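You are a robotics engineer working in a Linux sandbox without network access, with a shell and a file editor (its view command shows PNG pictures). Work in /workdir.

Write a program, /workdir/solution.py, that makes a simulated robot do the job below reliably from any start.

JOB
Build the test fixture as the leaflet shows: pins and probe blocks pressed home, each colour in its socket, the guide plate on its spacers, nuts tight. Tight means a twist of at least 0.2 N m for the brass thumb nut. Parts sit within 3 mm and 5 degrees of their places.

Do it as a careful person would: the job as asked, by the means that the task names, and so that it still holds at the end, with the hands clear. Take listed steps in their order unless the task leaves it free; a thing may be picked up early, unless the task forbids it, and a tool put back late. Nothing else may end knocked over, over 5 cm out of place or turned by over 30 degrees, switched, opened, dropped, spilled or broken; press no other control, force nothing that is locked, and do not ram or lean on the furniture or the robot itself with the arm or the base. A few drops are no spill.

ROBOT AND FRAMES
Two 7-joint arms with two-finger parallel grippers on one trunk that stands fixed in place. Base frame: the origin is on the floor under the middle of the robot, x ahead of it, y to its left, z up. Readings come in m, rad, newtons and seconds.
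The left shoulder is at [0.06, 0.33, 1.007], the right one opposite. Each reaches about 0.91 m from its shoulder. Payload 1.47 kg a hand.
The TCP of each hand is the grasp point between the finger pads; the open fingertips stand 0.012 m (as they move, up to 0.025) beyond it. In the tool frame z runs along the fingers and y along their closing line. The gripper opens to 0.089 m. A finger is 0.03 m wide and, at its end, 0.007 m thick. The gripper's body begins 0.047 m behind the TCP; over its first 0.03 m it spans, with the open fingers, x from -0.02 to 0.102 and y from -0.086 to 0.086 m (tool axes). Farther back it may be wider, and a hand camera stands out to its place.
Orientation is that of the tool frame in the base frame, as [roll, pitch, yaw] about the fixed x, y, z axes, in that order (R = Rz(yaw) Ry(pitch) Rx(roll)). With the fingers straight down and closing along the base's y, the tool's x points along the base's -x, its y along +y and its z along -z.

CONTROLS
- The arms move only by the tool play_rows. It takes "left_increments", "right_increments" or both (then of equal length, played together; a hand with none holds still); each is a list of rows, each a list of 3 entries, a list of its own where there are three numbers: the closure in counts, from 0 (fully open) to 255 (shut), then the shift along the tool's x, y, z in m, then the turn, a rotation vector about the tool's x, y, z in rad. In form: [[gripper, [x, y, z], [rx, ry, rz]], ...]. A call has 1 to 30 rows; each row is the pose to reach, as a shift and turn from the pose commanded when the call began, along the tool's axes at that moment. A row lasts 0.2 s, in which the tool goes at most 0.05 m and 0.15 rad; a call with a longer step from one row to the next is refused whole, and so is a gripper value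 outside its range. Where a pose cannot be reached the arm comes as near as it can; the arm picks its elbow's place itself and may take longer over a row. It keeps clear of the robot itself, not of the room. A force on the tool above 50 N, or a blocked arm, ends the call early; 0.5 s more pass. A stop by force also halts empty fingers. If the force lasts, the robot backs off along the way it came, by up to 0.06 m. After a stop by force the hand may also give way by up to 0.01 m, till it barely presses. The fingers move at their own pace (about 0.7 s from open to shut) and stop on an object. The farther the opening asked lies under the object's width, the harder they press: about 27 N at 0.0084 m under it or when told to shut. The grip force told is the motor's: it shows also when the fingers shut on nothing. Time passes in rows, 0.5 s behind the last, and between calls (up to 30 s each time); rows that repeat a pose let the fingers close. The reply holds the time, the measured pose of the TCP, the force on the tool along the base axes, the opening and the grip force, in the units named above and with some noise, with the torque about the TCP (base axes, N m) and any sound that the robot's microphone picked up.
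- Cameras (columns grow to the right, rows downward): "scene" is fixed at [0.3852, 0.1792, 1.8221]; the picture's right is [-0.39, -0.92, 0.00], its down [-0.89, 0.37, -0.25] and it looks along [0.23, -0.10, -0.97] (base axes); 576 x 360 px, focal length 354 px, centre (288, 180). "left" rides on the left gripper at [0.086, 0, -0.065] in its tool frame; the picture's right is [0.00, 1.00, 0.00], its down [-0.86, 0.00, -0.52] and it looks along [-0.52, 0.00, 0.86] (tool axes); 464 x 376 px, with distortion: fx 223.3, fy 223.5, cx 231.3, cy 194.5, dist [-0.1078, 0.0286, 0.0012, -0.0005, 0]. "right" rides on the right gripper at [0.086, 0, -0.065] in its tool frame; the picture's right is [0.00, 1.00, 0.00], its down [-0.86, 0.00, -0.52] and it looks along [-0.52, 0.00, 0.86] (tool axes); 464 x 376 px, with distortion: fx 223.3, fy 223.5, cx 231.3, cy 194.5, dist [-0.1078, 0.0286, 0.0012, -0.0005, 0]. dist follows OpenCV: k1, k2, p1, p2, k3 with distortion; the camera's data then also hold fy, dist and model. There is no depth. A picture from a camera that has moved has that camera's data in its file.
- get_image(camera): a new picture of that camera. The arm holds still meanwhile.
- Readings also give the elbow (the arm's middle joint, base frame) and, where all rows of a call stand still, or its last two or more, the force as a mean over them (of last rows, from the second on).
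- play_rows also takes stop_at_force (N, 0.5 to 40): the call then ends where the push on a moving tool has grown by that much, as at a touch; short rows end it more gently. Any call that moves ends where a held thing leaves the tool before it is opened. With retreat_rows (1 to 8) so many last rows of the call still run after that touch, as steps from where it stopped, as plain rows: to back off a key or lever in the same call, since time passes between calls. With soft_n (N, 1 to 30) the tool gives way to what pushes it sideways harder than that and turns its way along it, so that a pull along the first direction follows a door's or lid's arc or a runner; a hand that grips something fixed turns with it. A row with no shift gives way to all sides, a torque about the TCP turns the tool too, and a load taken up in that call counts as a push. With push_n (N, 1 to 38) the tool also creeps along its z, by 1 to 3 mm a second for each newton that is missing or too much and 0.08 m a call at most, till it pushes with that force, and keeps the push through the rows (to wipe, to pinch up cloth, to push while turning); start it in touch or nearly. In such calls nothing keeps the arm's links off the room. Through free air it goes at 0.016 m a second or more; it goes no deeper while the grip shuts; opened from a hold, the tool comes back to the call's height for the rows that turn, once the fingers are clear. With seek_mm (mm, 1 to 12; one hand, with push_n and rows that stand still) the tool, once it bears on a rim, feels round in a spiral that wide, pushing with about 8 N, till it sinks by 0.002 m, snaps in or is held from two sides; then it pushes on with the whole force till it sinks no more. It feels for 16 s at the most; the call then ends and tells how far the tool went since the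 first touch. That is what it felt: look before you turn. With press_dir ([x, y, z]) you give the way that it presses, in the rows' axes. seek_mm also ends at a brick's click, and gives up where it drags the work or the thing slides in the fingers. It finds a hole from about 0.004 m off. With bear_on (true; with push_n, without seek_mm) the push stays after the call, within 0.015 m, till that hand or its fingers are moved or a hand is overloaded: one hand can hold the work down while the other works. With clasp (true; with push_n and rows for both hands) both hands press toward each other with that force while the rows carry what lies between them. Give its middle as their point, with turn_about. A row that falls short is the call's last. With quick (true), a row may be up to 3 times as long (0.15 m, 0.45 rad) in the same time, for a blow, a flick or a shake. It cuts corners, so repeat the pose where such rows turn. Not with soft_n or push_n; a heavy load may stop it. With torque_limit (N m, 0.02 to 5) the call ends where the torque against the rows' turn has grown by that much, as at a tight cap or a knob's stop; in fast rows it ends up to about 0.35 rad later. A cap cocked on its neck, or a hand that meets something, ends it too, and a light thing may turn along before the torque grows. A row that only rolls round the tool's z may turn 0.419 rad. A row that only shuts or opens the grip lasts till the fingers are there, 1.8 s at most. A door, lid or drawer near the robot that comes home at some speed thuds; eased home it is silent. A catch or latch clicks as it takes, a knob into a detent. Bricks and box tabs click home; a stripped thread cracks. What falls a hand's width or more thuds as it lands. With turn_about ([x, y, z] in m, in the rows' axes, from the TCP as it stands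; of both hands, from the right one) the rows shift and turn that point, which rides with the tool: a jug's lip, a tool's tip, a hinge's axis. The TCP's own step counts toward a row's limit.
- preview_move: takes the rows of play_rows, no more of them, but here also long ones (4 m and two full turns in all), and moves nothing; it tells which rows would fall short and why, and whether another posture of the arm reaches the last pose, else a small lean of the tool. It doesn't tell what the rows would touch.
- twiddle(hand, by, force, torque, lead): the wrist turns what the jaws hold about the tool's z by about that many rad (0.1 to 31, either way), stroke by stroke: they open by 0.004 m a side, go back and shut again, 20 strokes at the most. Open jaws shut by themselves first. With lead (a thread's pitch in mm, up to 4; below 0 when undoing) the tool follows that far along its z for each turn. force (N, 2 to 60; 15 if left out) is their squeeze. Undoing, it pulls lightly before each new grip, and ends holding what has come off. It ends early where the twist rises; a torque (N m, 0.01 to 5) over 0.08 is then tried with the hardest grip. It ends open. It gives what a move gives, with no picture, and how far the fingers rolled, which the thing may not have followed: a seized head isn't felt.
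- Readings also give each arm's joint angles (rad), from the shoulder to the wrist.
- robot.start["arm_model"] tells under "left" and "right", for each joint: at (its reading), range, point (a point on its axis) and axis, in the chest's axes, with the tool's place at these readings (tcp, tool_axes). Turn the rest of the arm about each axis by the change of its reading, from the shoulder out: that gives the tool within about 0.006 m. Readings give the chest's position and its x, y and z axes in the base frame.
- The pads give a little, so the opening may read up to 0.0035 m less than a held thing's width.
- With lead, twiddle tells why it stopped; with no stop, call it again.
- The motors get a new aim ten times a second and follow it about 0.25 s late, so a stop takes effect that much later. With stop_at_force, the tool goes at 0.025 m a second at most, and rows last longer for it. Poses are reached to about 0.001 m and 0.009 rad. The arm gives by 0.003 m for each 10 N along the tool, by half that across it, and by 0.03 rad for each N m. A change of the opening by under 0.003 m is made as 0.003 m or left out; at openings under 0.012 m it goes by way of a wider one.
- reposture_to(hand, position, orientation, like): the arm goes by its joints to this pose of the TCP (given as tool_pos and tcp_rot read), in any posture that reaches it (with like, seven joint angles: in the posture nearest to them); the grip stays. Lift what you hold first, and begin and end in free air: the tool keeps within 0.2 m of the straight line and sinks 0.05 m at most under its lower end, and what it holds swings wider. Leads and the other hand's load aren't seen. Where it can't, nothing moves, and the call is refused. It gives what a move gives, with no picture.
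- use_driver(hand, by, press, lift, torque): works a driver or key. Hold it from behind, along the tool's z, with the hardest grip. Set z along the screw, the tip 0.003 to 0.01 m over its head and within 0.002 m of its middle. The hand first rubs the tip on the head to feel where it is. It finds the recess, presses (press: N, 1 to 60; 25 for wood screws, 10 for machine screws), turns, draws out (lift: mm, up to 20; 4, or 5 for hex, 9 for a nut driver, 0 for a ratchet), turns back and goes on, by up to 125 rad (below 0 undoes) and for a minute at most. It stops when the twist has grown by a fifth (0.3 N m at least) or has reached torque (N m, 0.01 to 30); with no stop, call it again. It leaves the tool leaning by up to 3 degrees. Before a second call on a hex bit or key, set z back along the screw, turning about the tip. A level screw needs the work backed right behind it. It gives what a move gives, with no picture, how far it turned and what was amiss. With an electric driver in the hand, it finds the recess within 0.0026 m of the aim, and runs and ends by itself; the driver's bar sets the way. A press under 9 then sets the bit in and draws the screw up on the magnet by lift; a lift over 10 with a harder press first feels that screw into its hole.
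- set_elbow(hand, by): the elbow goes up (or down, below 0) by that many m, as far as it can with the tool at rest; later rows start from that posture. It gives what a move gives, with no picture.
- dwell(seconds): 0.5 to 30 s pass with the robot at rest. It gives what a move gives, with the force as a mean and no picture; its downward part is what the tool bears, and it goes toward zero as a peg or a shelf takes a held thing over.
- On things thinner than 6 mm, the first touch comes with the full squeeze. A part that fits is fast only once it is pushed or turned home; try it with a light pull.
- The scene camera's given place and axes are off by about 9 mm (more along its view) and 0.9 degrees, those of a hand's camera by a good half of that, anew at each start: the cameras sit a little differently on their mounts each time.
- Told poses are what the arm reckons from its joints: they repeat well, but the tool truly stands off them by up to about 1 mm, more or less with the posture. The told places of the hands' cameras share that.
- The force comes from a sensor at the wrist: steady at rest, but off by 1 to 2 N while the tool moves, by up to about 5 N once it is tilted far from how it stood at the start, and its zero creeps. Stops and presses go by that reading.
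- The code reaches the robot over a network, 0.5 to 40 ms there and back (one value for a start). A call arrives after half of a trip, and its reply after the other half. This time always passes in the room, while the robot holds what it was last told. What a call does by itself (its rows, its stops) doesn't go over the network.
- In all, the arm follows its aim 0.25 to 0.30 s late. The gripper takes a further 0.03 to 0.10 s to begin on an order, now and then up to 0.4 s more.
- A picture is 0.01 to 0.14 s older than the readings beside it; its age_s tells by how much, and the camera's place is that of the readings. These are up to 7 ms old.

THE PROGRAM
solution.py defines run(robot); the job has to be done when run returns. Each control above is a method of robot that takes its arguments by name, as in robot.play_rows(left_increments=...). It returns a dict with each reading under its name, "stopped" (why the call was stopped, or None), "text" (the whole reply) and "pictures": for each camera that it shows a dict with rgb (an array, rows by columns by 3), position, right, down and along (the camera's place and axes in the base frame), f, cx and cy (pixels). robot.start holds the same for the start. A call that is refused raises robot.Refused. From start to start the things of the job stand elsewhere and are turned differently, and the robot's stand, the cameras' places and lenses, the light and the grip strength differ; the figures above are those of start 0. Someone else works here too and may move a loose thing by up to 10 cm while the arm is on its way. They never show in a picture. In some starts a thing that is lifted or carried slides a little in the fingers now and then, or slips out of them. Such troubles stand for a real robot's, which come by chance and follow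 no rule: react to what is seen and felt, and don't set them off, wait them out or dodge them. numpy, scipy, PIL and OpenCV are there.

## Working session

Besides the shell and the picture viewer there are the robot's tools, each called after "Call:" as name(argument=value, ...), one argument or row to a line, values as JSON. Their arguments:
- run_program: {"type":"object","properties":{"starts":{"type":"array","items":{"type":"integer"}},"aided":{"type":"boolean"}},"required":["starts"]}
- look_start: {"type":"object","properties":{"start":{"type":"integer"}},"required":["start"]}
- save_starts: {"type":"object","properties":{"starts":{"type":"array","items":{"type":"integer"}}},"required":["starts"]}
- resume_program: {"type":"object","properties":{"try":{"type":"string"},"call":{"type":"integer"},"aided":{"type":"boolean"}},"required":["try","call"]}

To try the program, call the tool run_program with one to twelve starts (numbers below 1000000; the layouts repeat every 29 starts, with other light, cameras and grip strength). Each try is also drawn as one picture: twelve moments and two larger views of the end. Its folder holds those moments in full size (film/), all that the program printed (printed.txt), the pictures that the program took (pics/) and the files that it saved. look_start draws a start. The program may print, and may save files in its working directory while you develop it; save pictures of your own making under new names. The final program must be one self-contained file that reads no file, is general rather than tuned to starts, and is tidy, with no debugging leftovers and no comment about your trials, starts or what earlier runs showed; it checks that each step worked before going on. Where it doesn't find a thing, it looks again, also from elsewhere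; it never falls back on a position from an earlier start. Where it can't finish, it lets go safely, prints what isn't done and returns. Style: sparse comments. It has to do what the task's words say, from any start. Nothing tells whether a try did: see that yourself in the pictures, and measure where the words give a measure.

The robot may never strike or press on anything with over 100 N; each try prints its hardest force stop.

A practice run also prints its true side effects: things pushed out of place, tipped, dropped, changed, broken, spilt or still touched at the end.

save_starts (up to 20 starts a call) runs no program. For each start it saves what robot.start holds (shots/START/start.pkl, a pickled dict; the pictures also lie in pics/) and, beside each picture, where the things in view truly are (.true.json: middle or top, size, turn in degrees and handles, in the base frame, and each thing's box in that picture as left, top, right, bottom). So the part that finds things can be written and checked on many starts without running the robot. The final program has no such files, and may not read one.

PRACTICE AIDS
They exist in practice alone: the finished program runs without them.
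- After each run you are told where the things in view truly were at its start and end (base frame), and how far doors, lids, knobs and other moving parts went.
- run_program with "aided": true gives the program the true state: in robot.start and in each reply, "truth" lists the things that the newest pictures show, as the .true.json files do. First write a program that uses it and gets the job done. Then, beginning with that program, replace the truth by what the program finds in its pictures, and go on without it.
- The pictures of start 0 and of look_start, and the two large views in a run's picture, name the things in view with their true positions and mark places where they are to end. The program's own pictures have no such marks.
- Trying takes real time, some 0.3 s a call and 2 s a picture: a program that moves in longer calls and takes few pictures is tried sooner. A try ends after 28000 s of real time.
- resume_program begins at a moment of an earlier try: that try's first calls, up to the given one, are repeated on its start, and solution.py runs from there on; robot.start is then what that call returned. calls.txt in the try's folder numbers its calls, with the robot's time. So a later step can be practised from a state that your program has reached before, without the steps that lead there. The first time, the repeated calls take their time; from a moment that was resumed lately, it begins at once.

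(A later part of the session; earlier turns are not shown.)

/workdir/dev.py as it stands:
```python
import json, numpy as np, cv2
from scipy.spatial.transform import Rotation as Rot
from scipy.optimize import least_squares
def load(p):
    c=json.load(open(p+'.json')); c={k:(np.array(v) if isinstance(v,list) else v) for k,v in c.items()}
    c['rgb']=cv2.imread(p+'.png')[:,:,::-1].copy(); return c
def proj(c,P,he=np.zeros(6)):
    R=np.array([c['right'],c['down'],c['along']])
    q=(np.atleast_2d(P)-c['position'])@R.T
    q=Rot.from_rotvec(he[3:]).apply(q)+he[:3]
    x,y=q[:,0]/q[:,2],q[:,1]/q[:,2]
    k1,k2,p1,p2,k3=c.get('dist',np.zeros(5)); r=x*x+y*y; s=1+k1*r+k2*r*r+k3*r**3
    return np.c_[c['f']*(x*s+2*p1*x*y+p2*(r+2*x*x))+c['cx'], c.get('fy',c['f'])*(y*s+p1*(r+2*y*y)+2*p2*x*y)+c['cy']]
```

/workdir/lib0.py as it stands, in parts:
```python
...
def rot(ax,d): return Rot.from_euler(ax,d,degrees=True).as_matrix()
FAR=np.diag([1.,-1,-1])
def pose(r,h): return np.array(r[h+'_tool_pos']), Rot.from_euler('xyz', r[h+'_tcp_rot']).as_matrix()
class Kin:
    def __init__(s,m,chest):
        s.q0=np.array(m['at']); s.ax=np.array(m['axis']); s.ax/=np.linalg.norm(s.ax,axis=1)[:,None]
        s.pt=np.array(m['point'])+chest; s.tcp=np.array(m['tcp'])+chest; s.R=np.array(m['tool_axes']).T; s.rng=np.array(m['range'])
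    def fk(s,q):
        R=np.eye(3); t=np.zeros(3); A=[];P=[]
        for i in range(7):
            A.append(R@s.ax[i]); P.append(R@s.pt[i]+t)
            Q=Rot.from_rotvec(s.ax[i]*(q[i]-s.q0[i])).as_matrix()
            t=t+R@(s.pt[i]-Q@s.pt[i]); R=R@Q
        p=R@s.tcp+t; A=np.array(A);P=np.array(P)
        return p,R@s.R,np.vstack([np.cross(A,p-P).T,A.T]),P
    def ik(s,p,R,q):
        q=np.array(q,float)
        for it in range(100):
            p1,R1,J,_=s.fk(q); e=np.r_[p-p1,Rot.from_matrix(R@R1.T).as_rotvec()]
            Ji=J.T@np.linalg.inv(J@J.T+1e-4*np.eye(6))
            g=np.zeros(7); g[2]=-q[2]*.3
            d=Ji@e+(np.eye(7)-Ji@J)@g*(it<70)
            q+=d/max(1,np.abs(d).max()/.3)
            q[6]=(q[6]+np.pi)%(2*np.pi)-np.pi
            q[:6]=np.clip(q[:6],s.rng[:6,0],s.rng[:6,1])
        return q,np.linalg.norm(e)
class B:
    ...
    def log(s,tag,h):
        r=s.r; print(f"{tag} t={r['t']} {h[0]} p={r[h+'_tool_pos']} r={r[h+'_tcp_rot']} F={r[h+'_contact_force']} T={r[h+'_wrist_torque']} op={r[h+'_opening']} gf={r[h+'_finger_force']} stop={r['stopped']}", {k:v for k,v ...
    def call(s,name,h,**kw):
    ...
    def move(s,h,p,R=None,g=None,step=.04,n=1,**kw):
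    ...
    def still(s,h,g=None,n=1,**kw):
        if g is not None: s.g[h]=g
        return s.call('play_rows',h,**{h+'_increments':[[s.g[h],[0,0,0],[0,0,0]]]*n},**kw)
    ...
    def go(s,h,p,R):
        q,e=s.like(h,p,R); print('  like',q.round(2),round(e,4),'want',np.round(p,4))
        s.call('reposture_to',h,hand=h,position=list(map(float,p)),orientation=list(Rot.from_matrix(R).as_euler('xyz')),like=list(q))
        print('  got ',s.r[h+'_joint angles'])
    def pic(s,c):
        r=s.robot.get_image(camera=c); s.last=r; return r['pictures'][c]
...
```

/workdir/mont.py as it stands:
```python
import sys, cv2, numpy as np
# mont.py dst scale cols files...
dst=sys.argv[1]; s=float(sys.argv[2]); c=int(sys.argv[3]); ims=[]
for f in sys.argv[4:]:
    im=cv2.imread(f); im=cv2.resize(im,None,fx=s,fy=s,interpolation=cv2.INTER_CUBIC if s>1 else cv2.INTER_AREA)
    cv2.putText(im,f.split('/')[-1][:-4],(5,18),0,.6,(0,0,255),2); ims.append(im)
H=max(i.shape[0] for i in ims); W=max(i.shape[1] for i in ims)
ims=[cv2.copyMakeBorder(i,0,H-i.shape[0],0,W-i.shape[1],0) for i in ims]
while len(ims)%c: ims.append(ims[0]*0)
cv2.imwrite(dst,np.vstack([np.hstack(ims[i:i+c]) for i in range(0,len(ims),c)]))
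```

Call:
run_program(
  starts=[13,1],
)

```text
start 13: the program crashed; ended at 25 s after 33 calls; force stops 0; side effects: none; picture: runs/005_start13/film.png
truly, at the start (base frame, m): green guide plate middle [0.6, 0.186, 0.784], turned -90.0 degrees; white spacer middle [0.467, 0.173, 0.774], turned 13.0 degrees; white spacer middle [0.664, -0.013, 0.774], turned 148.0 degrees; white spacer middle [0.385, 0.021, 0.774], turned -63.0 degrees; white spacer middle [0.396, -0.201, 0.774], turned -108.0 degrees; blue probe block middle [0.544, -0.238, 0.767], turned -88.0 degrees; red probe block middle [0.407, -0.281, 0.767], turned -67.0 degrees; blue probe block middle [0.655, -0.353, 0.767], turned -61.0 degrees; yellow probe block middle [0.404, -0.421, 0.767], turned -44.0 degrees; blue probe block middle [0.481, -0.433, 0.767], turned 174.0 degrees; red probe block middle [0.662, -0.234, 0.767], turned -121.0 degrees; red probe block middle [0.444, -0.308, 0.767], turned -166.0 degrees; yellow probe block middle [0.525, -0.452, 0.759], turned 14.0 degrees; yellow probe block middle [0.707, -0.392, 0.759], turned 27.0 degrees; tooling pin middle [0.647, -0.448, 0.757], turned 15.0 degrees; tooling pin middle [0.344, -0.223, 0.757], turned 103.0 degrees
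truly, at the end (base frame, m): green guide plate middle [0.6, 0.186, 0.784], turned -90.0 degrees; white spacer middle [0.467, 0.173, 0.774], turned 13.0 degrees; white spacer middle [0.664, -0.013, 0.774], turned 148.0 degrees; white spacer middle [0.385, 0.021, 0.774], turned -63.0 degrees; white spacer middle [0.396, -0.201, 0.774], turned -108.0 degrees; blue probe block middle [0.544, -0.238, 0.767], turned -88.0 degrees; red probe block middle [0.407, -0.281, 0.767], turned -67.0 degrees; blue probe block middle [0.655, -0.353, 0.767], turned -61.0 degrees; yellow probe block middle [0.404, -0.421, 0.767], turned -44.0 degrees; blue probe block middle [0.481, -0.433, 0.767], turned 174.0 degrees; red probe block middle [0.662, -0.234, 0.767], turned -121.0 degrees; red probe block middle [0.444, -0.308, 0.767], turned -166.0 degrees; yellow probe block middle [0.525, -0.452, 0.759], turned 14.0 degrees; yellow probe block middle [0.707, -0.392, 0.759], turned 27.0 degrees; tooling pin middle [0.647, -0.448, 0.757], turned 15.0 degrees; tooling pin middle [0.344, -0.223, 0.757], turned 103.0 degrees
3] T=[-0.04, 0.02, 0.0] op=0.03 gf=0.2 stop=None {"right joints allow a turn about the tool's z of": [2.793, -3.491]}
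play_rows t=19.9 r p=[0.4501, -0.2002, 0.9701] r=[3.142, 0.003, 0.0] F=[0.0, 0.1, -0.3] T=[-0.02, 0.0, 0.0] op=0.0227 gf=0.1 stop=None {"right joints allow a turn about the tool's z of": [2.793, -3.491]}
play_rows t=20.8 r p=[0.4501, -0.2002, 0.9701] r=[3.142, 0.003, 0.0] F=[0.0, 0.3, -0.2] T=[-0.05, -0.01, 0.0] op=0.016 gf=0.1 stop=None {"right joints allow a turn about the tool's z of": [2.793, -3.491]}
play_rows t=21.8 r p=[0.4501, -0.2002, 0.9701] r=[3.142, 0.003, 0.0] F=[-0.1, 0.0, -0.2] T=[0.0, -0.01, 0.0] op=0.008 gf=0.0 stop=None {"right joints allow a turn about the tool's z of": [2.793, -3.491]}
play_rows t=22.7 r p=[0.4501, -0.2002, 0.9701] r=[3.142, 0.003, 0.0] F=[-0.2, -0.2, -0.3] T=[0.02, -0.03, 0.0] op=0.0 gf=22.3 stop=None {"right joints allow a turn about the tool's z of": [2.793, -3.491]}
play_rows t=23.6 r p=[0.4501, -0.2002, 0.9701] r=[3.142, 0.003, 0.0] F=[-0.1, 0.0, -0.1] T=[-0.01, -0.02, 0.0] op=0.0367 gf=0.0 stop=None {"right joints allow a turn about the tool's z of": [2.793, -3.491]}
play_rows t=24.8 r p=[0.4501, -0.2002, 0.9701] r=[3.142, 0.003, 0.0] F=[-0.2, -0.3, -0.2] T=[0.04, -0.03, 0.0] op=0.0887 gf=0.0 stop=None {"right joints allow a turn about the tool's z of": [2.793, -3.491]}
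  like [ 0.06  0.54 -0.    2.26  1.82  2.06 -2.76] 0.0 want [ 0.47 -0.06  1.  ]
Traceback (most recent call last):
  File "solution.py", line 14, in run
    b.go('right',[.47,-.06,1.0],rot('x',31)@Rh)
    ~~~~^^^^^^^^^^^^^^^^^^^^^^^^^^^^^^^^^^^^^^^
  File "/workdir/lib0.py", line 61, in go
    s.call('reposture_to',h,hand=h,position=list(map(float,p)),orientation=list(Rot.from_matrix(R).as_euler('xyz')),like=list(q))
    ~~~~~~^^^^^^^^^^^^^^^^^^^^^^^^^^^^^^^^^^^^^^^^^^^^^^^^^^^^^^^^^^^^^^^^^^^^^^^^^^^^^^^^^^^^^^^^^^^^^^^^^^^^^^^^^^^^^^^^^^^^^^^
  File "/workdir/lib0.py", line 36, in call
    s.r=getattr(s.robot,name)(**kw); s.log(name,h); return s.r
        ~~~~~~~~~~~~~~~~~~~~~^^^^^^
Refused: it found no way there; nothing moved

start 1: the program crashed; ended at 26 s after 33 calls; force stops 0; side effects: none; picture: runs/005_start1/film.png
truly, at the start (base frame, m): green guide plate middle [0.7, 0.136, 0.784], turned -90.0 degrees; white spacer middle [0.548, 0.264, 0.766], turned 0.0 degrees; white spacer middle [0.523, 0.11, 0.774], turned 144.0 degrees; white spacer middle [0.52, -0.225, 0.774], turned 43.0 degrees; white spacer middle [0.538, -0.036, 0.774], turned 18.0 degrees; blue probe block middle [0.447, -0.412, 0.76], turned 160.0 degrees; red probe block middle [0.673, -0.48, 0.767], turned 91.0 degrees; blue probe block middle [0.669, -0.266, 0.767], turned -38.0 degrees; yellow probe block middle [0.577, -0.387, 0.767], turned 28.0 degrees; blue probe block middle [0.671, -0.332, 0.767], turned -179.0 degrees; red probe block middle [0.446, -0.274, 0.759], turned 147.0 degrees; red probe block middle [0.576, -0.503, 0.759], turned 10.0 degrees; yellow probe block middle [0.576, -0.428, 0.767], turned 151.0 degrees; yellow probe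 block middle [0.469, -0.159, 0.767], turned 179.0 degrees; tooling pin middle [0.745, -0.469, 0.765], turned 165.0 degrees; tooling pin middle [0.756, -0.243, 0.765], turned 142.0 degrees
truly, at the end (base frame, m): green guide plate middle [0.7, 0.136, 0.784], turned -90.0 degrees; white spacer middle [0.548, 0.264, 0.766], turned 0.0 degrees; white spacer middle [0.523, 0.11, 0.774], turned 144.0 degrees; white spacer middle [0.52, -0.225, 0.774], turned 43.0 degrees; white spacer middle [0.538, -0.036, 0.774], turned 18.0 degrees; blue probe block middle [0.447, -0.412, 0.76], turned 160.0 degrees; red probe block middle [0.673, -0.48, 0.767], turned 91.0 degrees; blue probe block middle [0.669, -0.266, 0.767], turned -38.0 degrees; yellow probe block middle [0.577, -0.387, 0.767], turned 28.0 degrees; blue probe block middle [0.671, -0.332, 0.767], turned -179.0 degrees; red probe block middle [0.446, -0.274, 0.759], turned 147.0 degrees; red probe block middle [0.576, -0.503, 0.759], turned 10.0 degrees; yellow probe block middle [0.576, -0.428, 0.767], turned 151.0 degrees; yellow probe block middle [0.469, -0.159, 0.767], turned 179.0 degrees; tooling pin middle [0.745, -0.469, 0.765], turned 165.0 degrees; tooling pin middle [0.756, -0.243, 0.765], turned 142.0 degrees
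[-0.3, 0.0, 0.0] T=[0.0, -0.04, 0.0] op=0.0299 gf=0.2 stop=None {"right joints allow a turn about the tool's z of": [2.793, -3.491]}
play_rows t=20.5 r p=[0.4495, -0.2, 0.9702] r=[3.14, -0.002, 0.0] F=[-0.2, 0.0, 0.0] T=[0.0, -0.03, 0.01] op=0.0228 gf=0.0 stop=None {"right joints allow a turn about the tool's z of": [2.793, -3.491]}
play_rows t=21.4 r p=[0.4495, -0.2, 0.9702] r=[3.14, -0.002, 0.0] F=[-0.2, 0.0, 0.0] T=[0.0, -0.02, 0.01] op=0.0161 gf=0.0 stop=None {"right joints allow a turn about the tool's z of": [2.793, -3.491]}
play_rows t=22.3 r p=[0.4495, -0.2, 0.9702] r=[3.14, -0.002, 0.0] F=[-0.1, -0.1, 0.0] T=[0.01, -0.02, 0.01] op=0.008 gf=0.0 stop=None {"right joints allow a turn about the tool's z of": [2.793, -3.491]}
play_rows t=23.3 r p=[0.4495, -0.2, 0.9702] r=[3.14, -0.002, 0.0] F=[-0.2, -0.1, -0.1] T=[0.01, -0.03, 0.01] op=0.0 gf=22.3 stop=None {"right joints allow a turn about the tool's z of": [2.793, -3.491]}
play_rows t=24.4 r p=[0.4495, -0.2, 0.9702] r=[3.14, -0.002, 0.0] F=[-0.2, -0.2, 0.0] T=[0.02, -0.03, 0.01] op=0.0368 gf=0.0 stop=None {"right joints allow a turn about the tool's z of": [2.793, -3.491]}
play_rows t=25.7 r p=[0.4495, -0.2, 0.9702] r=[3.14, -0.002, 0.0] F=[0.0, -0.1, 0.0] T=[0.01, -0.01, 0.01] op=0.0888 gf=0.2 stop=None {"right joints allow a turn about the tool's z of": [2.793, -3.491]}
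  like [ 0.06  0.54 -0.    2.26  1.82  2.06 -2.76] 0.0 want [ 0.47 -0.06  1.  ]
Traceback (most recent call last):
  File "solution.py", line 14, in run
    b.go('right',[.47,-.06,1.0],rot('x',31)@Rh)
    ~~~~^^^^^^^^^^^^^^^^^^^^^^^^^^^^^^^^^^^^^^^
  File "/workdir/lib0.py", line 61, in go
    s.call('reposture_to',h,hand=h,position=list(map(float,p)),orientation=list(Rot.from_matrix(R).as_euler('xyz')),like=list(q))
    ~~~~~~^^^^^^^^^^^^^^^^^^^^^^^^^^^^^^^^^^^^^^^^^^^^^^^^^^^^^^^^^^^^^^^^^^^^^^^^^^^^^^^^^^^^^^^^^^^^^^^^^^^^^^^^^^^^^^^^^^^^^^^
  File "/workdir/lib0.py", line 36, in call
    s.r=getattr(s.robot,name)(**kw); s.log(name,h); return s.r
        ~~~~~~~~~~~~~~~~~~~~~^^^^^^
Refused: it found no way there; nothing moved
```

```bash
cd /workdir; cat runs/*5_start13/printed.txt | cut -c1-220; ls -la --time-style=full-iso runs/00[56]*/pics | grep -E "png" | awk '{print $7,$9}' | head -50 | tr '\n' ' '
```

```text
  like [ 0.32 -0.22  0.    2.17 -0.    1.18  0.32] 0.0 want [0.45 0.2  1.  ]
reposture_to t=4.0 l p=[0.4501, 0.2003, 0.9996] r=[-3.141, -0.002, -0.002] F=[0.1, -0.1, 0.0] T=[0.01, -0.01, 0.0] op=0.0887 gf=0.0 stop=None 
  got  [0.274, -0.216, 0.042, 2.175, 0.01, 1.182, 0.311]
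  like [ 0.32 -0.22  0.    2.17  0.    1.18  0.32] 0.0 want [ 0.45 -0.2   1.  ]
reposture_to t=7.5 r p=[0.45, -0.2001, 1.0002] r=[3.142, 0.002, 0.002] F=[-0.3, 0.2, 0.1] T=[-0.03, -0.05, -0.01] op=0.0887 gf=0.1 stop=None 
  got  [0.293, -0.215, 0.026, 2.171, 0.007, 1.187, 0.312]
  want [ 0.4503 -0.2001  1.0002] play_rows t=8.3 r p=[0.4501, -0.2004, 1.0002] r=[3.142, 0.003, 0.0] F=[0.0, 0.2, -0.2] T=[-0.03, 0.0, 0.0] op=0.0887 gf=0.0 stop=None {"right joints allow a turn about the tool's z of": [
  want [ 0.4506 -0.2004  1.0002] play_rows t=9.0 r p=[0.4511, -0.2003, 1.0002] r=[3.142, 0.003, 0.0] F=[0.0, 0.2, 0.0] T=[-0.03, 0.0, 0.0] op=0.0887 gf=0.1 stop=None {"right joints allow a turn about the tool's z of": [2
  want [ 0.4521 -0.2003  1.0002] play_rows t=9.7 r p=[0.452, -0.2003, 1.0002] r=[3.142, 0.003, 0.0] F=[-0.3, 0.2, -0.2] T=[-0.03, -0.04, -0.01] op=0.0887 gf=0.1 stop=None {"right joints allow a turn about the tool's z of
  want [ 0.454  -0.2003  1.0002] play_rows t=10.4 r p=[0.4535, -0.1998, 1.0005] r=[3.142, 0.003, 0.0] F=[-0.2, 0.0, 0.0] T=[-0.01, -0.02, -0.01] op=0.0887 gf=0.1 stop=None {"right joints allow a turn about the tool's z o
  want [ 0.4525 -0.1998  1.0005] play_rows t=11.2 r p=[0.4525, -0.1999, 1.0003] r=[3.142, 0.002, 0.0] F=[-0.2, 0.1, -0.3] T=[-0.02, -0.03, 0.0] op=0.0887 gf=0.0 stop=None {"right joints allow a turn about the tool's z of
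  want [ 0.4495 -0.1999  1.0003] play_rows t=11.9 r p=[0.4502, -0.2002, 1.0004] r=[3.142, 0.003, 0.0] F=[-0.1, 0.0, -0.1] T=[0.01, -0.01, 0.0] op=0.0887 gf=0.1 stop=None {"right joints allow a turn about the tool's z of"
  want [ 0.4502 -0.2002  0.9704] play_rows t=12.6 r p=[0.4504, -0.2001, 0.9706] r=[3.142, 0.003, 0.0] F=[-0.1, 0.2, -0.3] T=[-0.03, -0.02, 0.01] op=0.0887 gf=0.1 stop=None {"right joints allow a turn about the tool's z o
play_rows t=13.3 r p=[0.4501, -0.2002, 0.9701] r=[3.142, 0.003, 0.0] F=[-0.1, 0.2, -0.4] T=[-0.03, -0.02, 0.0] op=0.0887 gf=0.0 stop=None {"right joints allow a turn about the tool's z of": [2.793, -3.491]}
play_rows t=14.5 r p=[0.4501, -0.2002, 0.9701] r=[3.142, 0.003, 0.0] F=[0.1, 0.1, -0.3] T=[-0.02, 0.02, 0.0] op=0.0887 gf=0.0 stop=None {"right joints allow a turn about the tool's z of": [2.793, -3.491]}
play_rows t=15.2 r p=[0.4501, -0.2002, 0.9701] r=[3.142, 0.003, 0.0] F=[-0.1, -0.1, -0.4] T=[0.01, -0.02, -0.01] op=0.0887 gf=0.0 stop=None {"right joints allow a turn about the tool's z of": [2.793, -3.491]}
play_rows t=16.1 r p=[0.4501, -0.2002, 0.9701] r=[3.142, 0.003, 0.0] F=[-0.1, 0.1, -0.3] T=[-0.02, -0.02, 0.0] op=0.068 gf=0.0 stop=None {"right joints allow a turn about the tool's z of": [2.793, -3.491]}
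play_rows t=17.1 r p=[0.4501, -0.2002, 0.9701] r=[3.142, 0.003, 0.0] F=[-0.1, 0.2, -0.4] T=[-0.04, -0.01, 0.0] op=0.0467 gf=0.0 stop=None {"right joints allow a turn about the tool's z of": [2.793, -3.491]}
play_rows t=18.0 r p=[0.4501, -0.2002, 0.9701] r=[3.142, 0.003, 0.0] F=[0.1, 0.0, -0.3] T=[-0.01, 0.02, 0.0] op=0.0367 gf=0.1 stop=None {"right joints allow a turn about the tool's z of": [2.793, -3.491]}
play_rows t=18.9 r p=[0.4501, -0.2002, 0.9701] r=[3.142, 0.003, 0.0] F=[0.1, 0.2, -0.3] T=[-0.04, 0.02, 0.0] op=0.03 gf=0.2 stop=None {"right joints allow a turn about the tool's z of": [2.793, -3.491]}
play_rows t=19.9 r p=[0.4501, -0.2002, 0.9701] r=[3.142, 0.003, 0.0] F=[0.0, 0.1, -0.3] T=[-0.02, 0.0, 0.0] op=0.0227 gf=0.1 stop=None {"right joints allow a turn about the tool's z of": [2.793, -3.491]}
play_rows t=20.8 r p=[0.4501, -0.2002, 0.9701] r=[3.142, 0.003, 0.0] F=[0.0, 0.3, -0.2] T=[-0.05, -0.01, 0.0] op=0.016 gf=0.1 stop=None {"right joints allow a turn about the tool's z of": [2.793, -3.491]}
play_rows t=21.8 r p=[0.4501, -0.2002, 0.9701] r=[3.142, 0.003, 0.0] F=[-0.1, 0.0, -0.2] T=[0.0, -0.01, 0.0] op=0.008 gf=0.0 stop=None {"right joints allow a turn about the tool's z of": [2.793, -3.491]}
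play_rows t=22.7 r p=[0.4501, -0.2002, 0.9701] r=[3.142, 0.003, 0.0] F=[-0.2, -0.2, -0.3] T=[0.02, -0.03, 0.0] op=0.0 gf=22.3 stop=None {"right joints allow a turn about the tool's z of": [2.793, -3.491]}
play_rows t=23.6 r p=[0.4501, -0.2002, 0.9701] r=[3.142, 0.003, 0.0] F=[-0.1, 0.0, -0.1] T=[-0.01, -0.02, 0.0] op=0.0367 gf=0.0 stop=None {"right joints allow a turn about the tool's z of": [2.793, -3.491]}
play_rows t=24.8 r p=[0.4501, -0.2002, 0.9701] r=[3.142, 0.003, 0.0] F=[-0.2, -0.3, -0.2] T=[0.04, -0.03, 0.0] op=0.0887 gf=0.0 stop=None {"right joints allow a turn about the tool's z of": [2.793, -3.491]}
  like [ 0.06  0.54 -0.    2.26  1.82  2.06 -2.76] 0.0 want [ 0.47 -0.06  1.  ]
Traceback (most recent call last):
  File "solution.py", line 14, in run
    b.go('right',[.47,-.06,1.0],rot('x',31)@Rh)
    ~~~~^^^^^^^^^^^^^^^^^^^^^^^^^^^^^^^^^^^^^^^
  File "/workdir/lib0.py", line 61, in go
    s.call('reposture_to',h,hand=h,position=list(map(float,p)),orientation=list(Rot.from_matrix(R).as_euler('xyz')),like=list(q))
    ~~~~~~^^^^^^^^^^^^^^^^^^^^^^^^^^^^^^^^^^^^^^^^^^^^^^^^^^^^^^^^^^^^^^^^^^^^^^^^^^^^^^^^^^^^^^^^^^^^^^^^^^^^^^^^^^^^^^^^^^^^^^^
  File "/workdir/lib0.py", line 36, in call
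    s.r=getattr(s.robot,name)(**kw); s.log(name,h); return s.r
        ~~~~~~~~~~~~~~~~~~~~~^^^^^^
Refused: it found no way there; nothing moved
00:00:00.000000000 000_left.png 00:00:00.000000000 000_right.png 00:00:00.000000000 000_scene.png 00:00:00.000000000 015_right.png 00:00:00.000000000 017_right.png 00:00:00.000000000 019_right.png 00:00:00.000000000 022_right.png 00:00:00.000000000 024_right.png 00:00:00.000000000 026_right.png 00:00:00.000000000 028_right.png 00:00:00.000000000 030_right.png 00:00:00.000000000 032_right.png 00:00:00.000000000 035_right.png 00:00:00.000000000 000_left.png 00:00:00.000000000 000_right.png 00:00:00.000000000 000_scene.png 00:00:00.000000000 015_right.png 00:00:00.000000000 017_right.png 00:00:00.000000000 019_right.png 00:00:00.000000000 022_right.png 00:00:00.000000000 024_right.png 00:00:00.000000000 026_right.png 00:00:00.000000000 028_right.png 00:00:00.000000000 030_right.png 00:00:00.000000000 032_right.png 00:00:00.000000000 035_right.png 
```

```bash
cd /workdir; python3 - <<'E'
import re
s=open('lib0.py').read()
s=s.replace("class Kin:","LOG=open('log.txt','a',buffering=1)\nimport builtins\ndef print(*a,**k): builtins.print(*a,file=LOG,**k)\nclass Kin:")
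s=s.replace("not k.startswith(('left_','right_','chest'))","not k.startswith(('left','right','chest'))")
open('lib0.py','w').write(s)
E
cat > solution.py <<'E'
import sys; sys.path.insert(0,'/workdir')
from lib0 import *
def run(robot):
    b=B(robot)
    b.go('left',[.47,.3,1.05],FAR)
    b.go('right',[.47,-.2,1.0],FAR)
    Rh=rot('z',90)@rot('y',-90)@FAR
    b.move('right',[.47,-.06,1.0],rot('x',31)@Rh); print(b.r['right_joint angles'])
    b.move('left',[.47,.03,1.085],FAR)
    b.pic('right'); b.still('left',200); b.pic('right')
    b.move('left',[.47,.03,1.085],rot('z',90)@FAR); b.pic('right')
    b.move('left',[.47,.07,1.11],rot('z',90)@FAR); b.pic('right')
    b.still('left',0); b.pic('right'); b.still('left',200)
    b.move('left',[.47,.07,1.11],FAR); b.pic('right')
    b.move('left',[.47,.2,1.0],FAR); b.pic('right')
    b.move('left',[.47,.2,1.0],rot('z',90)@FAR); b.pic('right'); b.pic('scene')
E
```

```text
(no output)
```

Call:
run_program(
  starts=[13],
)

```text
start 13: the program ran to its end; ended at 30 s after 21 calls; force stops 0; side effects: none; picture: runs/006_start13/film.png
truly, at the start (base frame, m): green guide plate middle [0.6, 0.186, 0.784], turned -90.0 degrees; white spacer middle [0.467, 0.173, 0.774], turned 13.0 degrees; white spacer middle [0.664, -0.013, 0.774], turned 148.0 degrees; white spacer middle [0.385, 0.021, 0.774], turned -63.0 degrees; white spacer middle [0.396, -0.201, 0.774], turned -108.0 degrees; blue probe block middle [0.544, -0.238, 0.767], turned -88.0 degrees; red probe block middle [0.407, -0.281, 0.767], turned -67.0 degrees; blue probe block middle [0.655, -0.353, 0.767], turned -61.0 degrees; yellow probe block middle [0.404, -0.421, 0.767], turned -44.0 degrees; blue probe block middle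 [0.481, -0.433, 0.767], turned 174.0 degrees; red probe block middle [0.662, -0.234, 0.767], turned -121.0 degrees; red probe block middle [0.444, -0.308, 0.767], turned -166.0 degrees; yellow probe block middle [0.525, -0.452, 0.759], turned 14.0 degrees; yellow probe block middle [0.707, -0.392, 0.759], turned 27.0 degrees; tooling pin middle [0.647, -0.448, 0.757], turned 15.0 degrees; tooling pin middle [0.344, -0.223, 0.757], turned 103.0 degrees
truly, at the end (base frame, m): green guide plate middle [0.6, 0.186, 0.784], turned -90.0 degrees; white spacer middle [0.467, 0.173, 0.774], turned 13.0 degrees; white spacer middle [0.664, -0.013, 0.774], turned 148.0 degrees; white spacer middle [0.385, 0.021, 0.774], turned -63.0 degrees; white spacer middle [0.396, -0.201, 0.774], turned -108.0 degrees; blue probe block middle [0.544, -0.238, 0.767], turned -88.0 degrees; red probe block middle [0.407, -0.281, 0.767], turned -67.0 degrees; blue probe block middle [0.655, -0.353, 0.767], turned -61.0 degrees; blue probe block middle [0.481, -0.433, 0.767], turned 174.0 degrees; red probe block middle [0.662, -0.234, 0.767], turned -121.0 degrees; red probe block middle [0.444, -0.308, 0.767], turned -166.0 degrees; yellow probe block middle [0.525, -0.452, 0.759], turned 14.0 degrees; yellow probe block middle [0.707, -0.392, 0.759], turned 27.0 degrees; tooling pin middle [0.647, -0.448, 0.757], turned 15.0 degrees; tooling pin middle [0.344, -0.223, 0.757], turned 103.0 degrees; brass thumb nut middle [0.4, 0.217, 0.766], turned 149.0 degrees
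```

```bash
cd /workdir; R=$(ls -d runs/*|tail -1); cut -c1-130 $R/log.txt; python3 mont.py v/a.png 1.35 3 $(ls $R/pics/*png | tail -9)
```

```text
  like [ 0.07 -0.23  0.    2.05 -0.    1.33  0.07] 0.0 want [0.47 0.3  1.05]
reposture_to t=3.7 l p=[0.4693, 0.2998, 1.0502] r=[3.138, 0.004, 0.005] F=[-0.1, 0.3, 0.2] T=[-0.05, -0.02, 0.0] op=0.0887 gf=0.0 
  got  [0.045, -0.23, 0.023, 2.044, 0.009, 1.332, 0.072]
  like [ 0.31 -0.15  0.    2.11  0.    1.18  0.31] 0.0 want [ 0.47 -0.2   1.  ]
reposture_to t=7.3 r p=[0.4696, -0.2, 0.9994] r=[3.142, -0.002, 0.002] F=[0.0, 0.3, -0.3] T=[-0.05, 0.01, -0.01] op=0.0887 gf=0.1 
  got  [0.232, -0.154, 0.072, 2.114, 0.01, 1.18, 0.297]
  want [ 0.47 -0.06  1.  ] play_rows t=11.6 r p=[0.4707, -0.0601, 1.0006] r=[0.003, -1.031, -1.575] F=[0.1, 0.3, 0.2] T=[0.05, -0.
[2.199, -1.0, -2.065, 2.258, 1.367, 1.326, -2.772]
  want [0.47  0.03  1.085] play_rows t=13.6 l p=[0.4692, 0.03, 1.0854] r=[-3.138, -0.005, -0.001] F=[0.0, -0.2, 0.5] T=[0.03, 0.01
play_rows t=14.9 l p=[0.4691, 0.0296, 1.0847] r=[-3.139, -0.005, -0.001] F=[0.0, -0.1, 0.1] T=[0.02, 0.0, 0.02] op=0.0195 gf=0.1 s
  want [0.47  0.03  1.085] play_rows t=18.0 l p=[0.4701, 0.0302, 1.085] r=[3.138, -0.002, 1.567] F=[0.1, 0.0, -0.2] T=[-0.01, 0.0,
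  want [0.47 0.07 1.11] play_rows t=19.0 l p=[0.4698, 0.0701, 1.1089] r=[-3.136, 0.007, 1.573] F=[-0.1, 0.1, 0.0] T=[0.0, -0.03, 0
play_rows t=20.3 l p=[0.4698, 0.0703, 1.1096] r=[-3.136, 0.007, 1.574] F=[0.0, -0.1, 0.4] T=[0.01, -0.01, 0.01] op=0.0885 gf=0.1 s
play_rows t=22.0 l p=[0.4698, 0.0703, 1.1096] r=[-3.136, 0.007, 1.574] F=[-0.1, -0.1, 0.2] T=[0.0, -0.02, 0.01] op=0.0192 gf=0.0 s
  want [0.47 0.07 1.11] play_rows t=25.2 l p=[0.4704, 0.0696, 1.11] r=[-3.14, -0.005, -0.004] F=[-0.1, -0.4, 0.2] T=[0.06, -0.02, 
  want [0.47 0.2  1.  ] play_rows t=26.7 l p=[0.469, 0.2006, 1.0008] r=[3.142, 0.001, -0.004] F=[0.1, 0.1, 0.3] T=[0.0, 0.02, 0.01
  want [0.47 0.2  1.  ] play_rows t=29.8 l p=[0.4696, 0.2001, 1.0002] r=[-3.138, -0.004, 1.578] F=[-0.4, 0.0, 0.0] T=[0.0, -0.06, 
```

View /workdir/v/a.png

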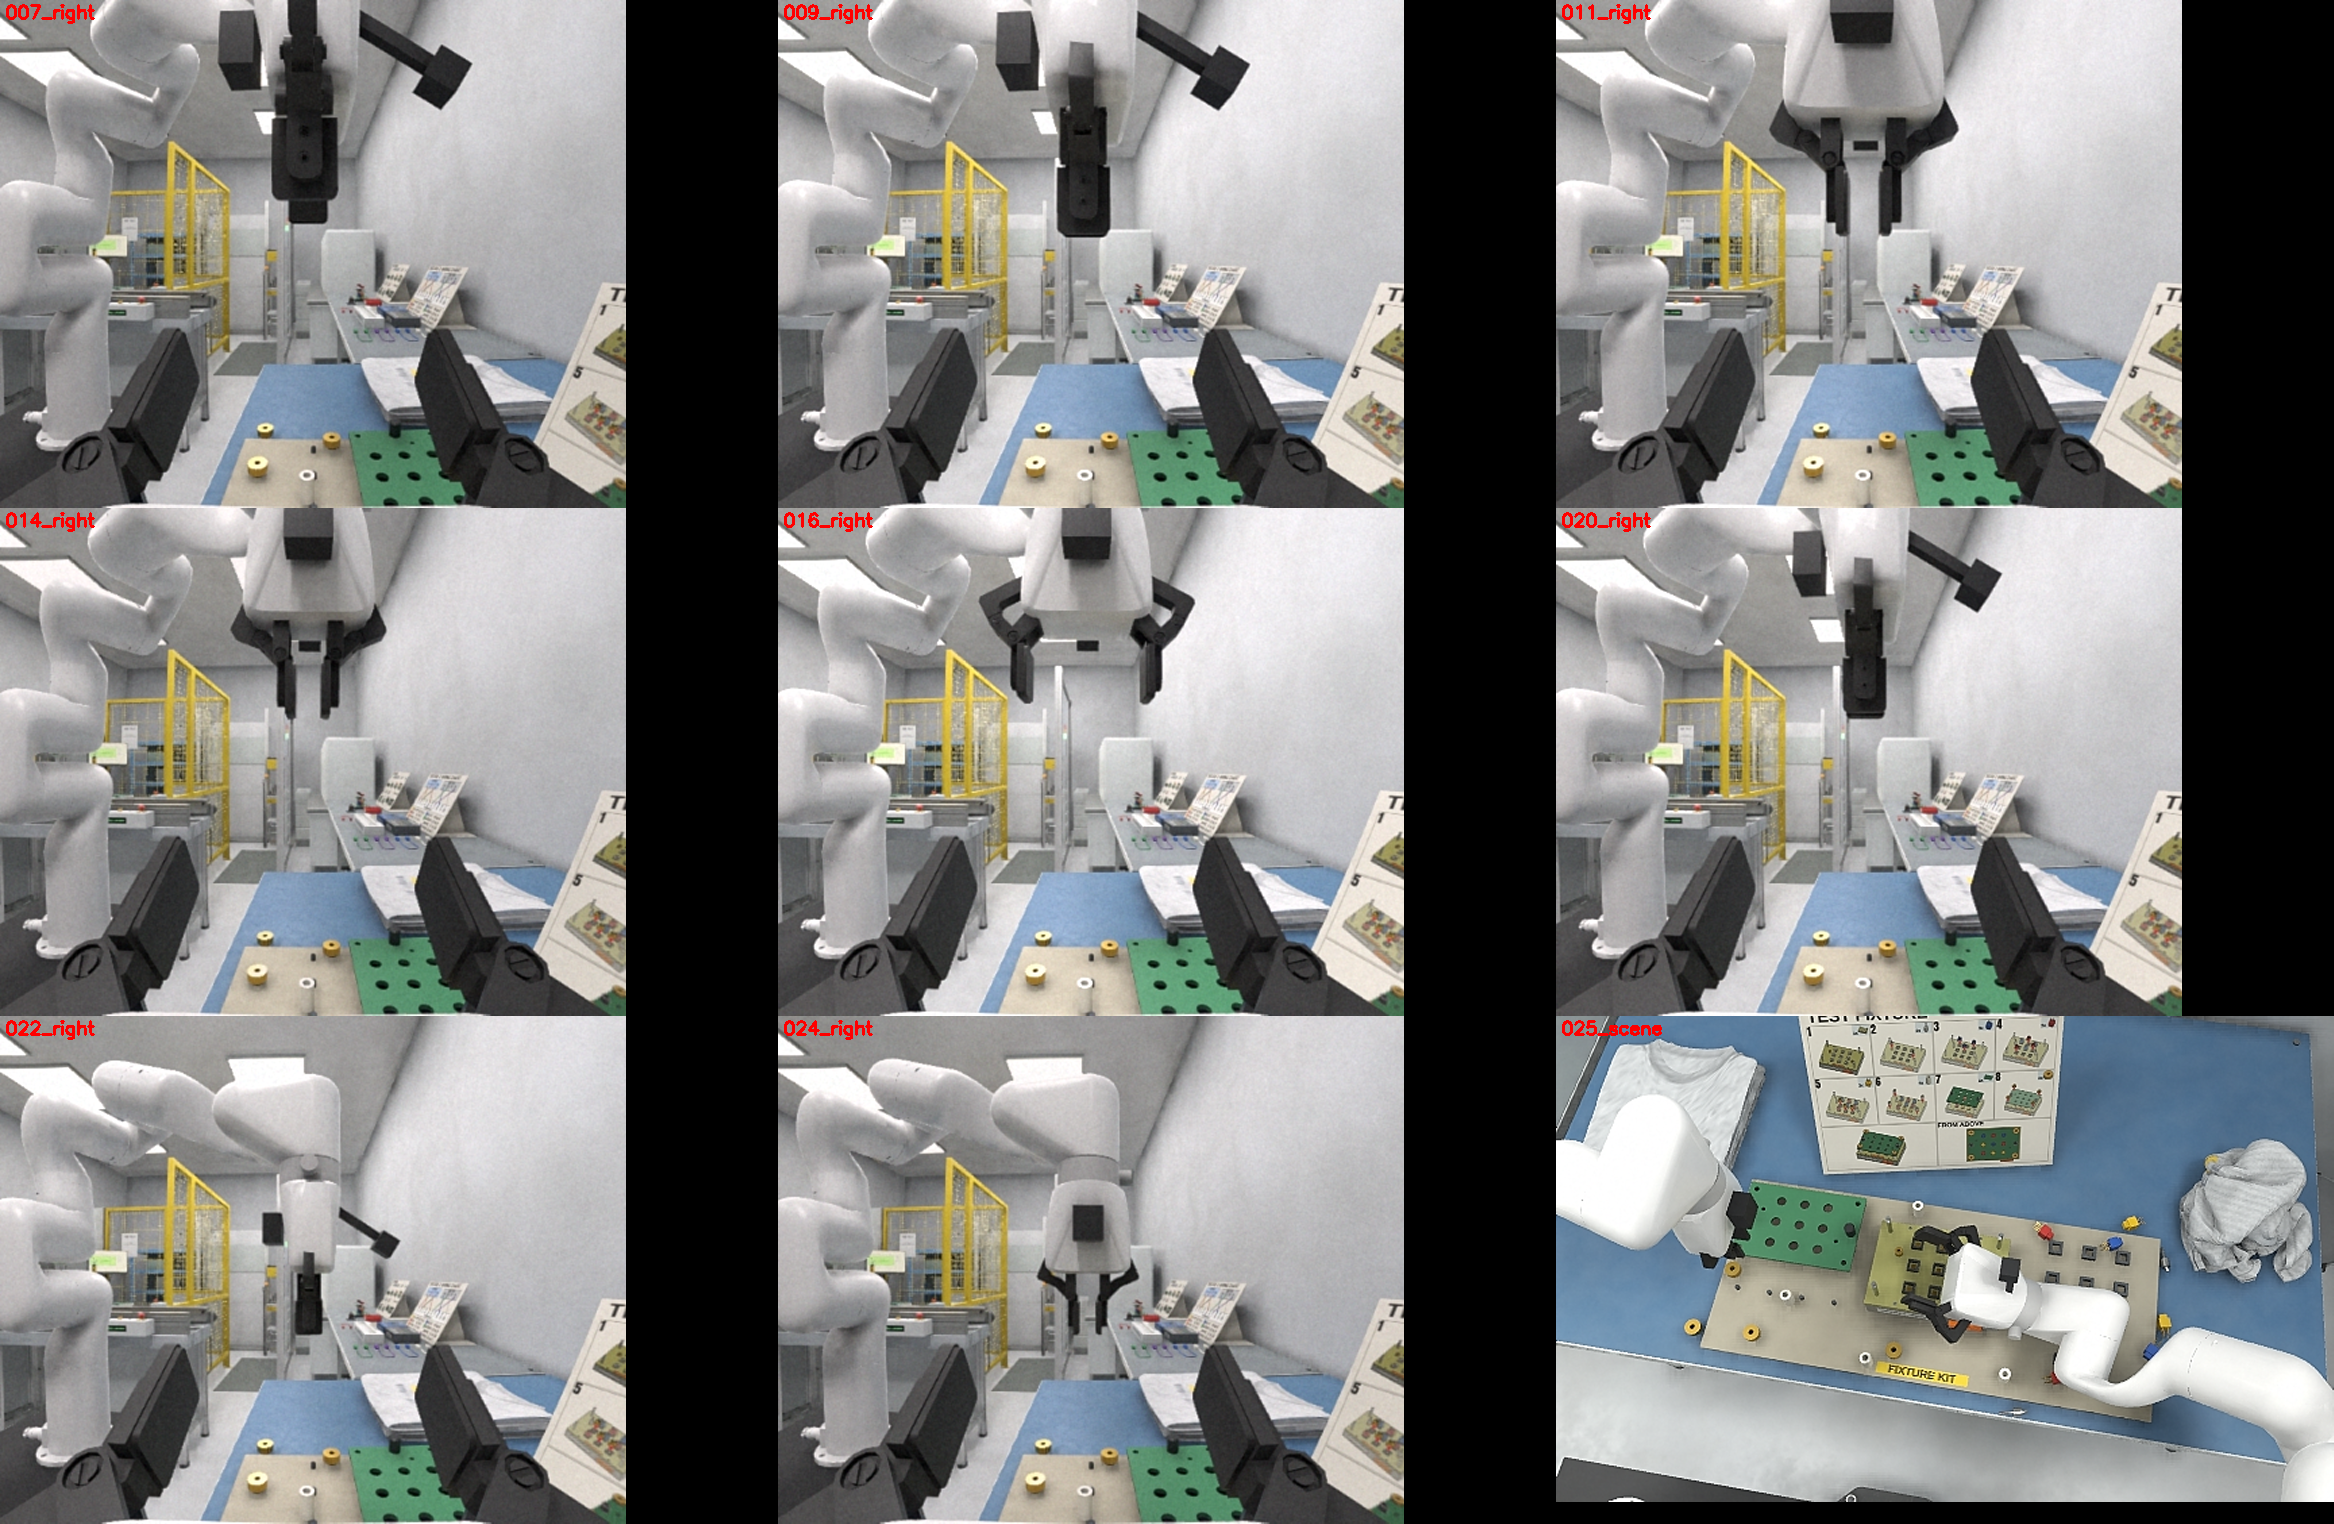

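```bash
cd /workdir; cat > t2.py <<'E'
from dev import *
P='runs/006_start13/pics/'
he=np.array([0,.0013,.0054,-.0009,.001,.002])
outs=[]
for n,tcp,zr in (('009',[.4691,.0296,1.0847],(-.04,.13)),('011',[.4701,.0302,1.085],(-.04,.13)),('022',[.469,.2006,1.0008],(-.04,.36)),('024',[.4696,.2001,1.0002],(-.04,.36))):
    c=load(P+n+'_right'); s=.0003 if zr[1]<.2 else .0006
    xs=np.arange(-.13,.13,s)*(1 if zr[1]<.2 else 1); zs=np.arange(zr[1],zr[0],-s)
    X,Z=np.meshgrid(xs,zs); uv=proj(c,np.c_[X.ravel()+tcp[0],np.full(X.size,tcp[1]),Z.ravel()+tcp[2]],he).astype(np.float32)
    im=cv2.remap(c['rgb'][:,:,::-1].copy(),uv[:,0].reshape(X.shape),uv[:,1].reshape(X.shape),cv2.INTER_CUBIC)
    im=(255*(im/255.)**.6).astype(np.uint8)
    st=10 if zr[1]<.2 else 20
    for v in range(-120,130,st):
        u=int((v/1000+.13)/s); cv2.line(im,(u,0),(u,8),(0,0,255)); cv2.putText(im,str(v),(u-10,20),0,.35,(0,0,255))
        for w in range(-40,360,st): cv2.circle(im,(u,int((zr[1]-w/1000)/s)),1,(0,255,0),-1)
    for v in range(-40,360,st): cv2.putText(im,str(v),(0,int((zr[1]-v/1000)/s)+4),0,.35,(0,0,255))
    outs.append(im)
a=np.hstack(outs[:2]); b=np.hstack(outs[2:]); b=cv2.copyMakeBorder(b,0,0,0,a.shape[1]-b.shape[1],0)
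cv2.imwrite('v/a.png',np.vstack([a,b]))
E
python3 t2.py
```

```text
(no output)
```

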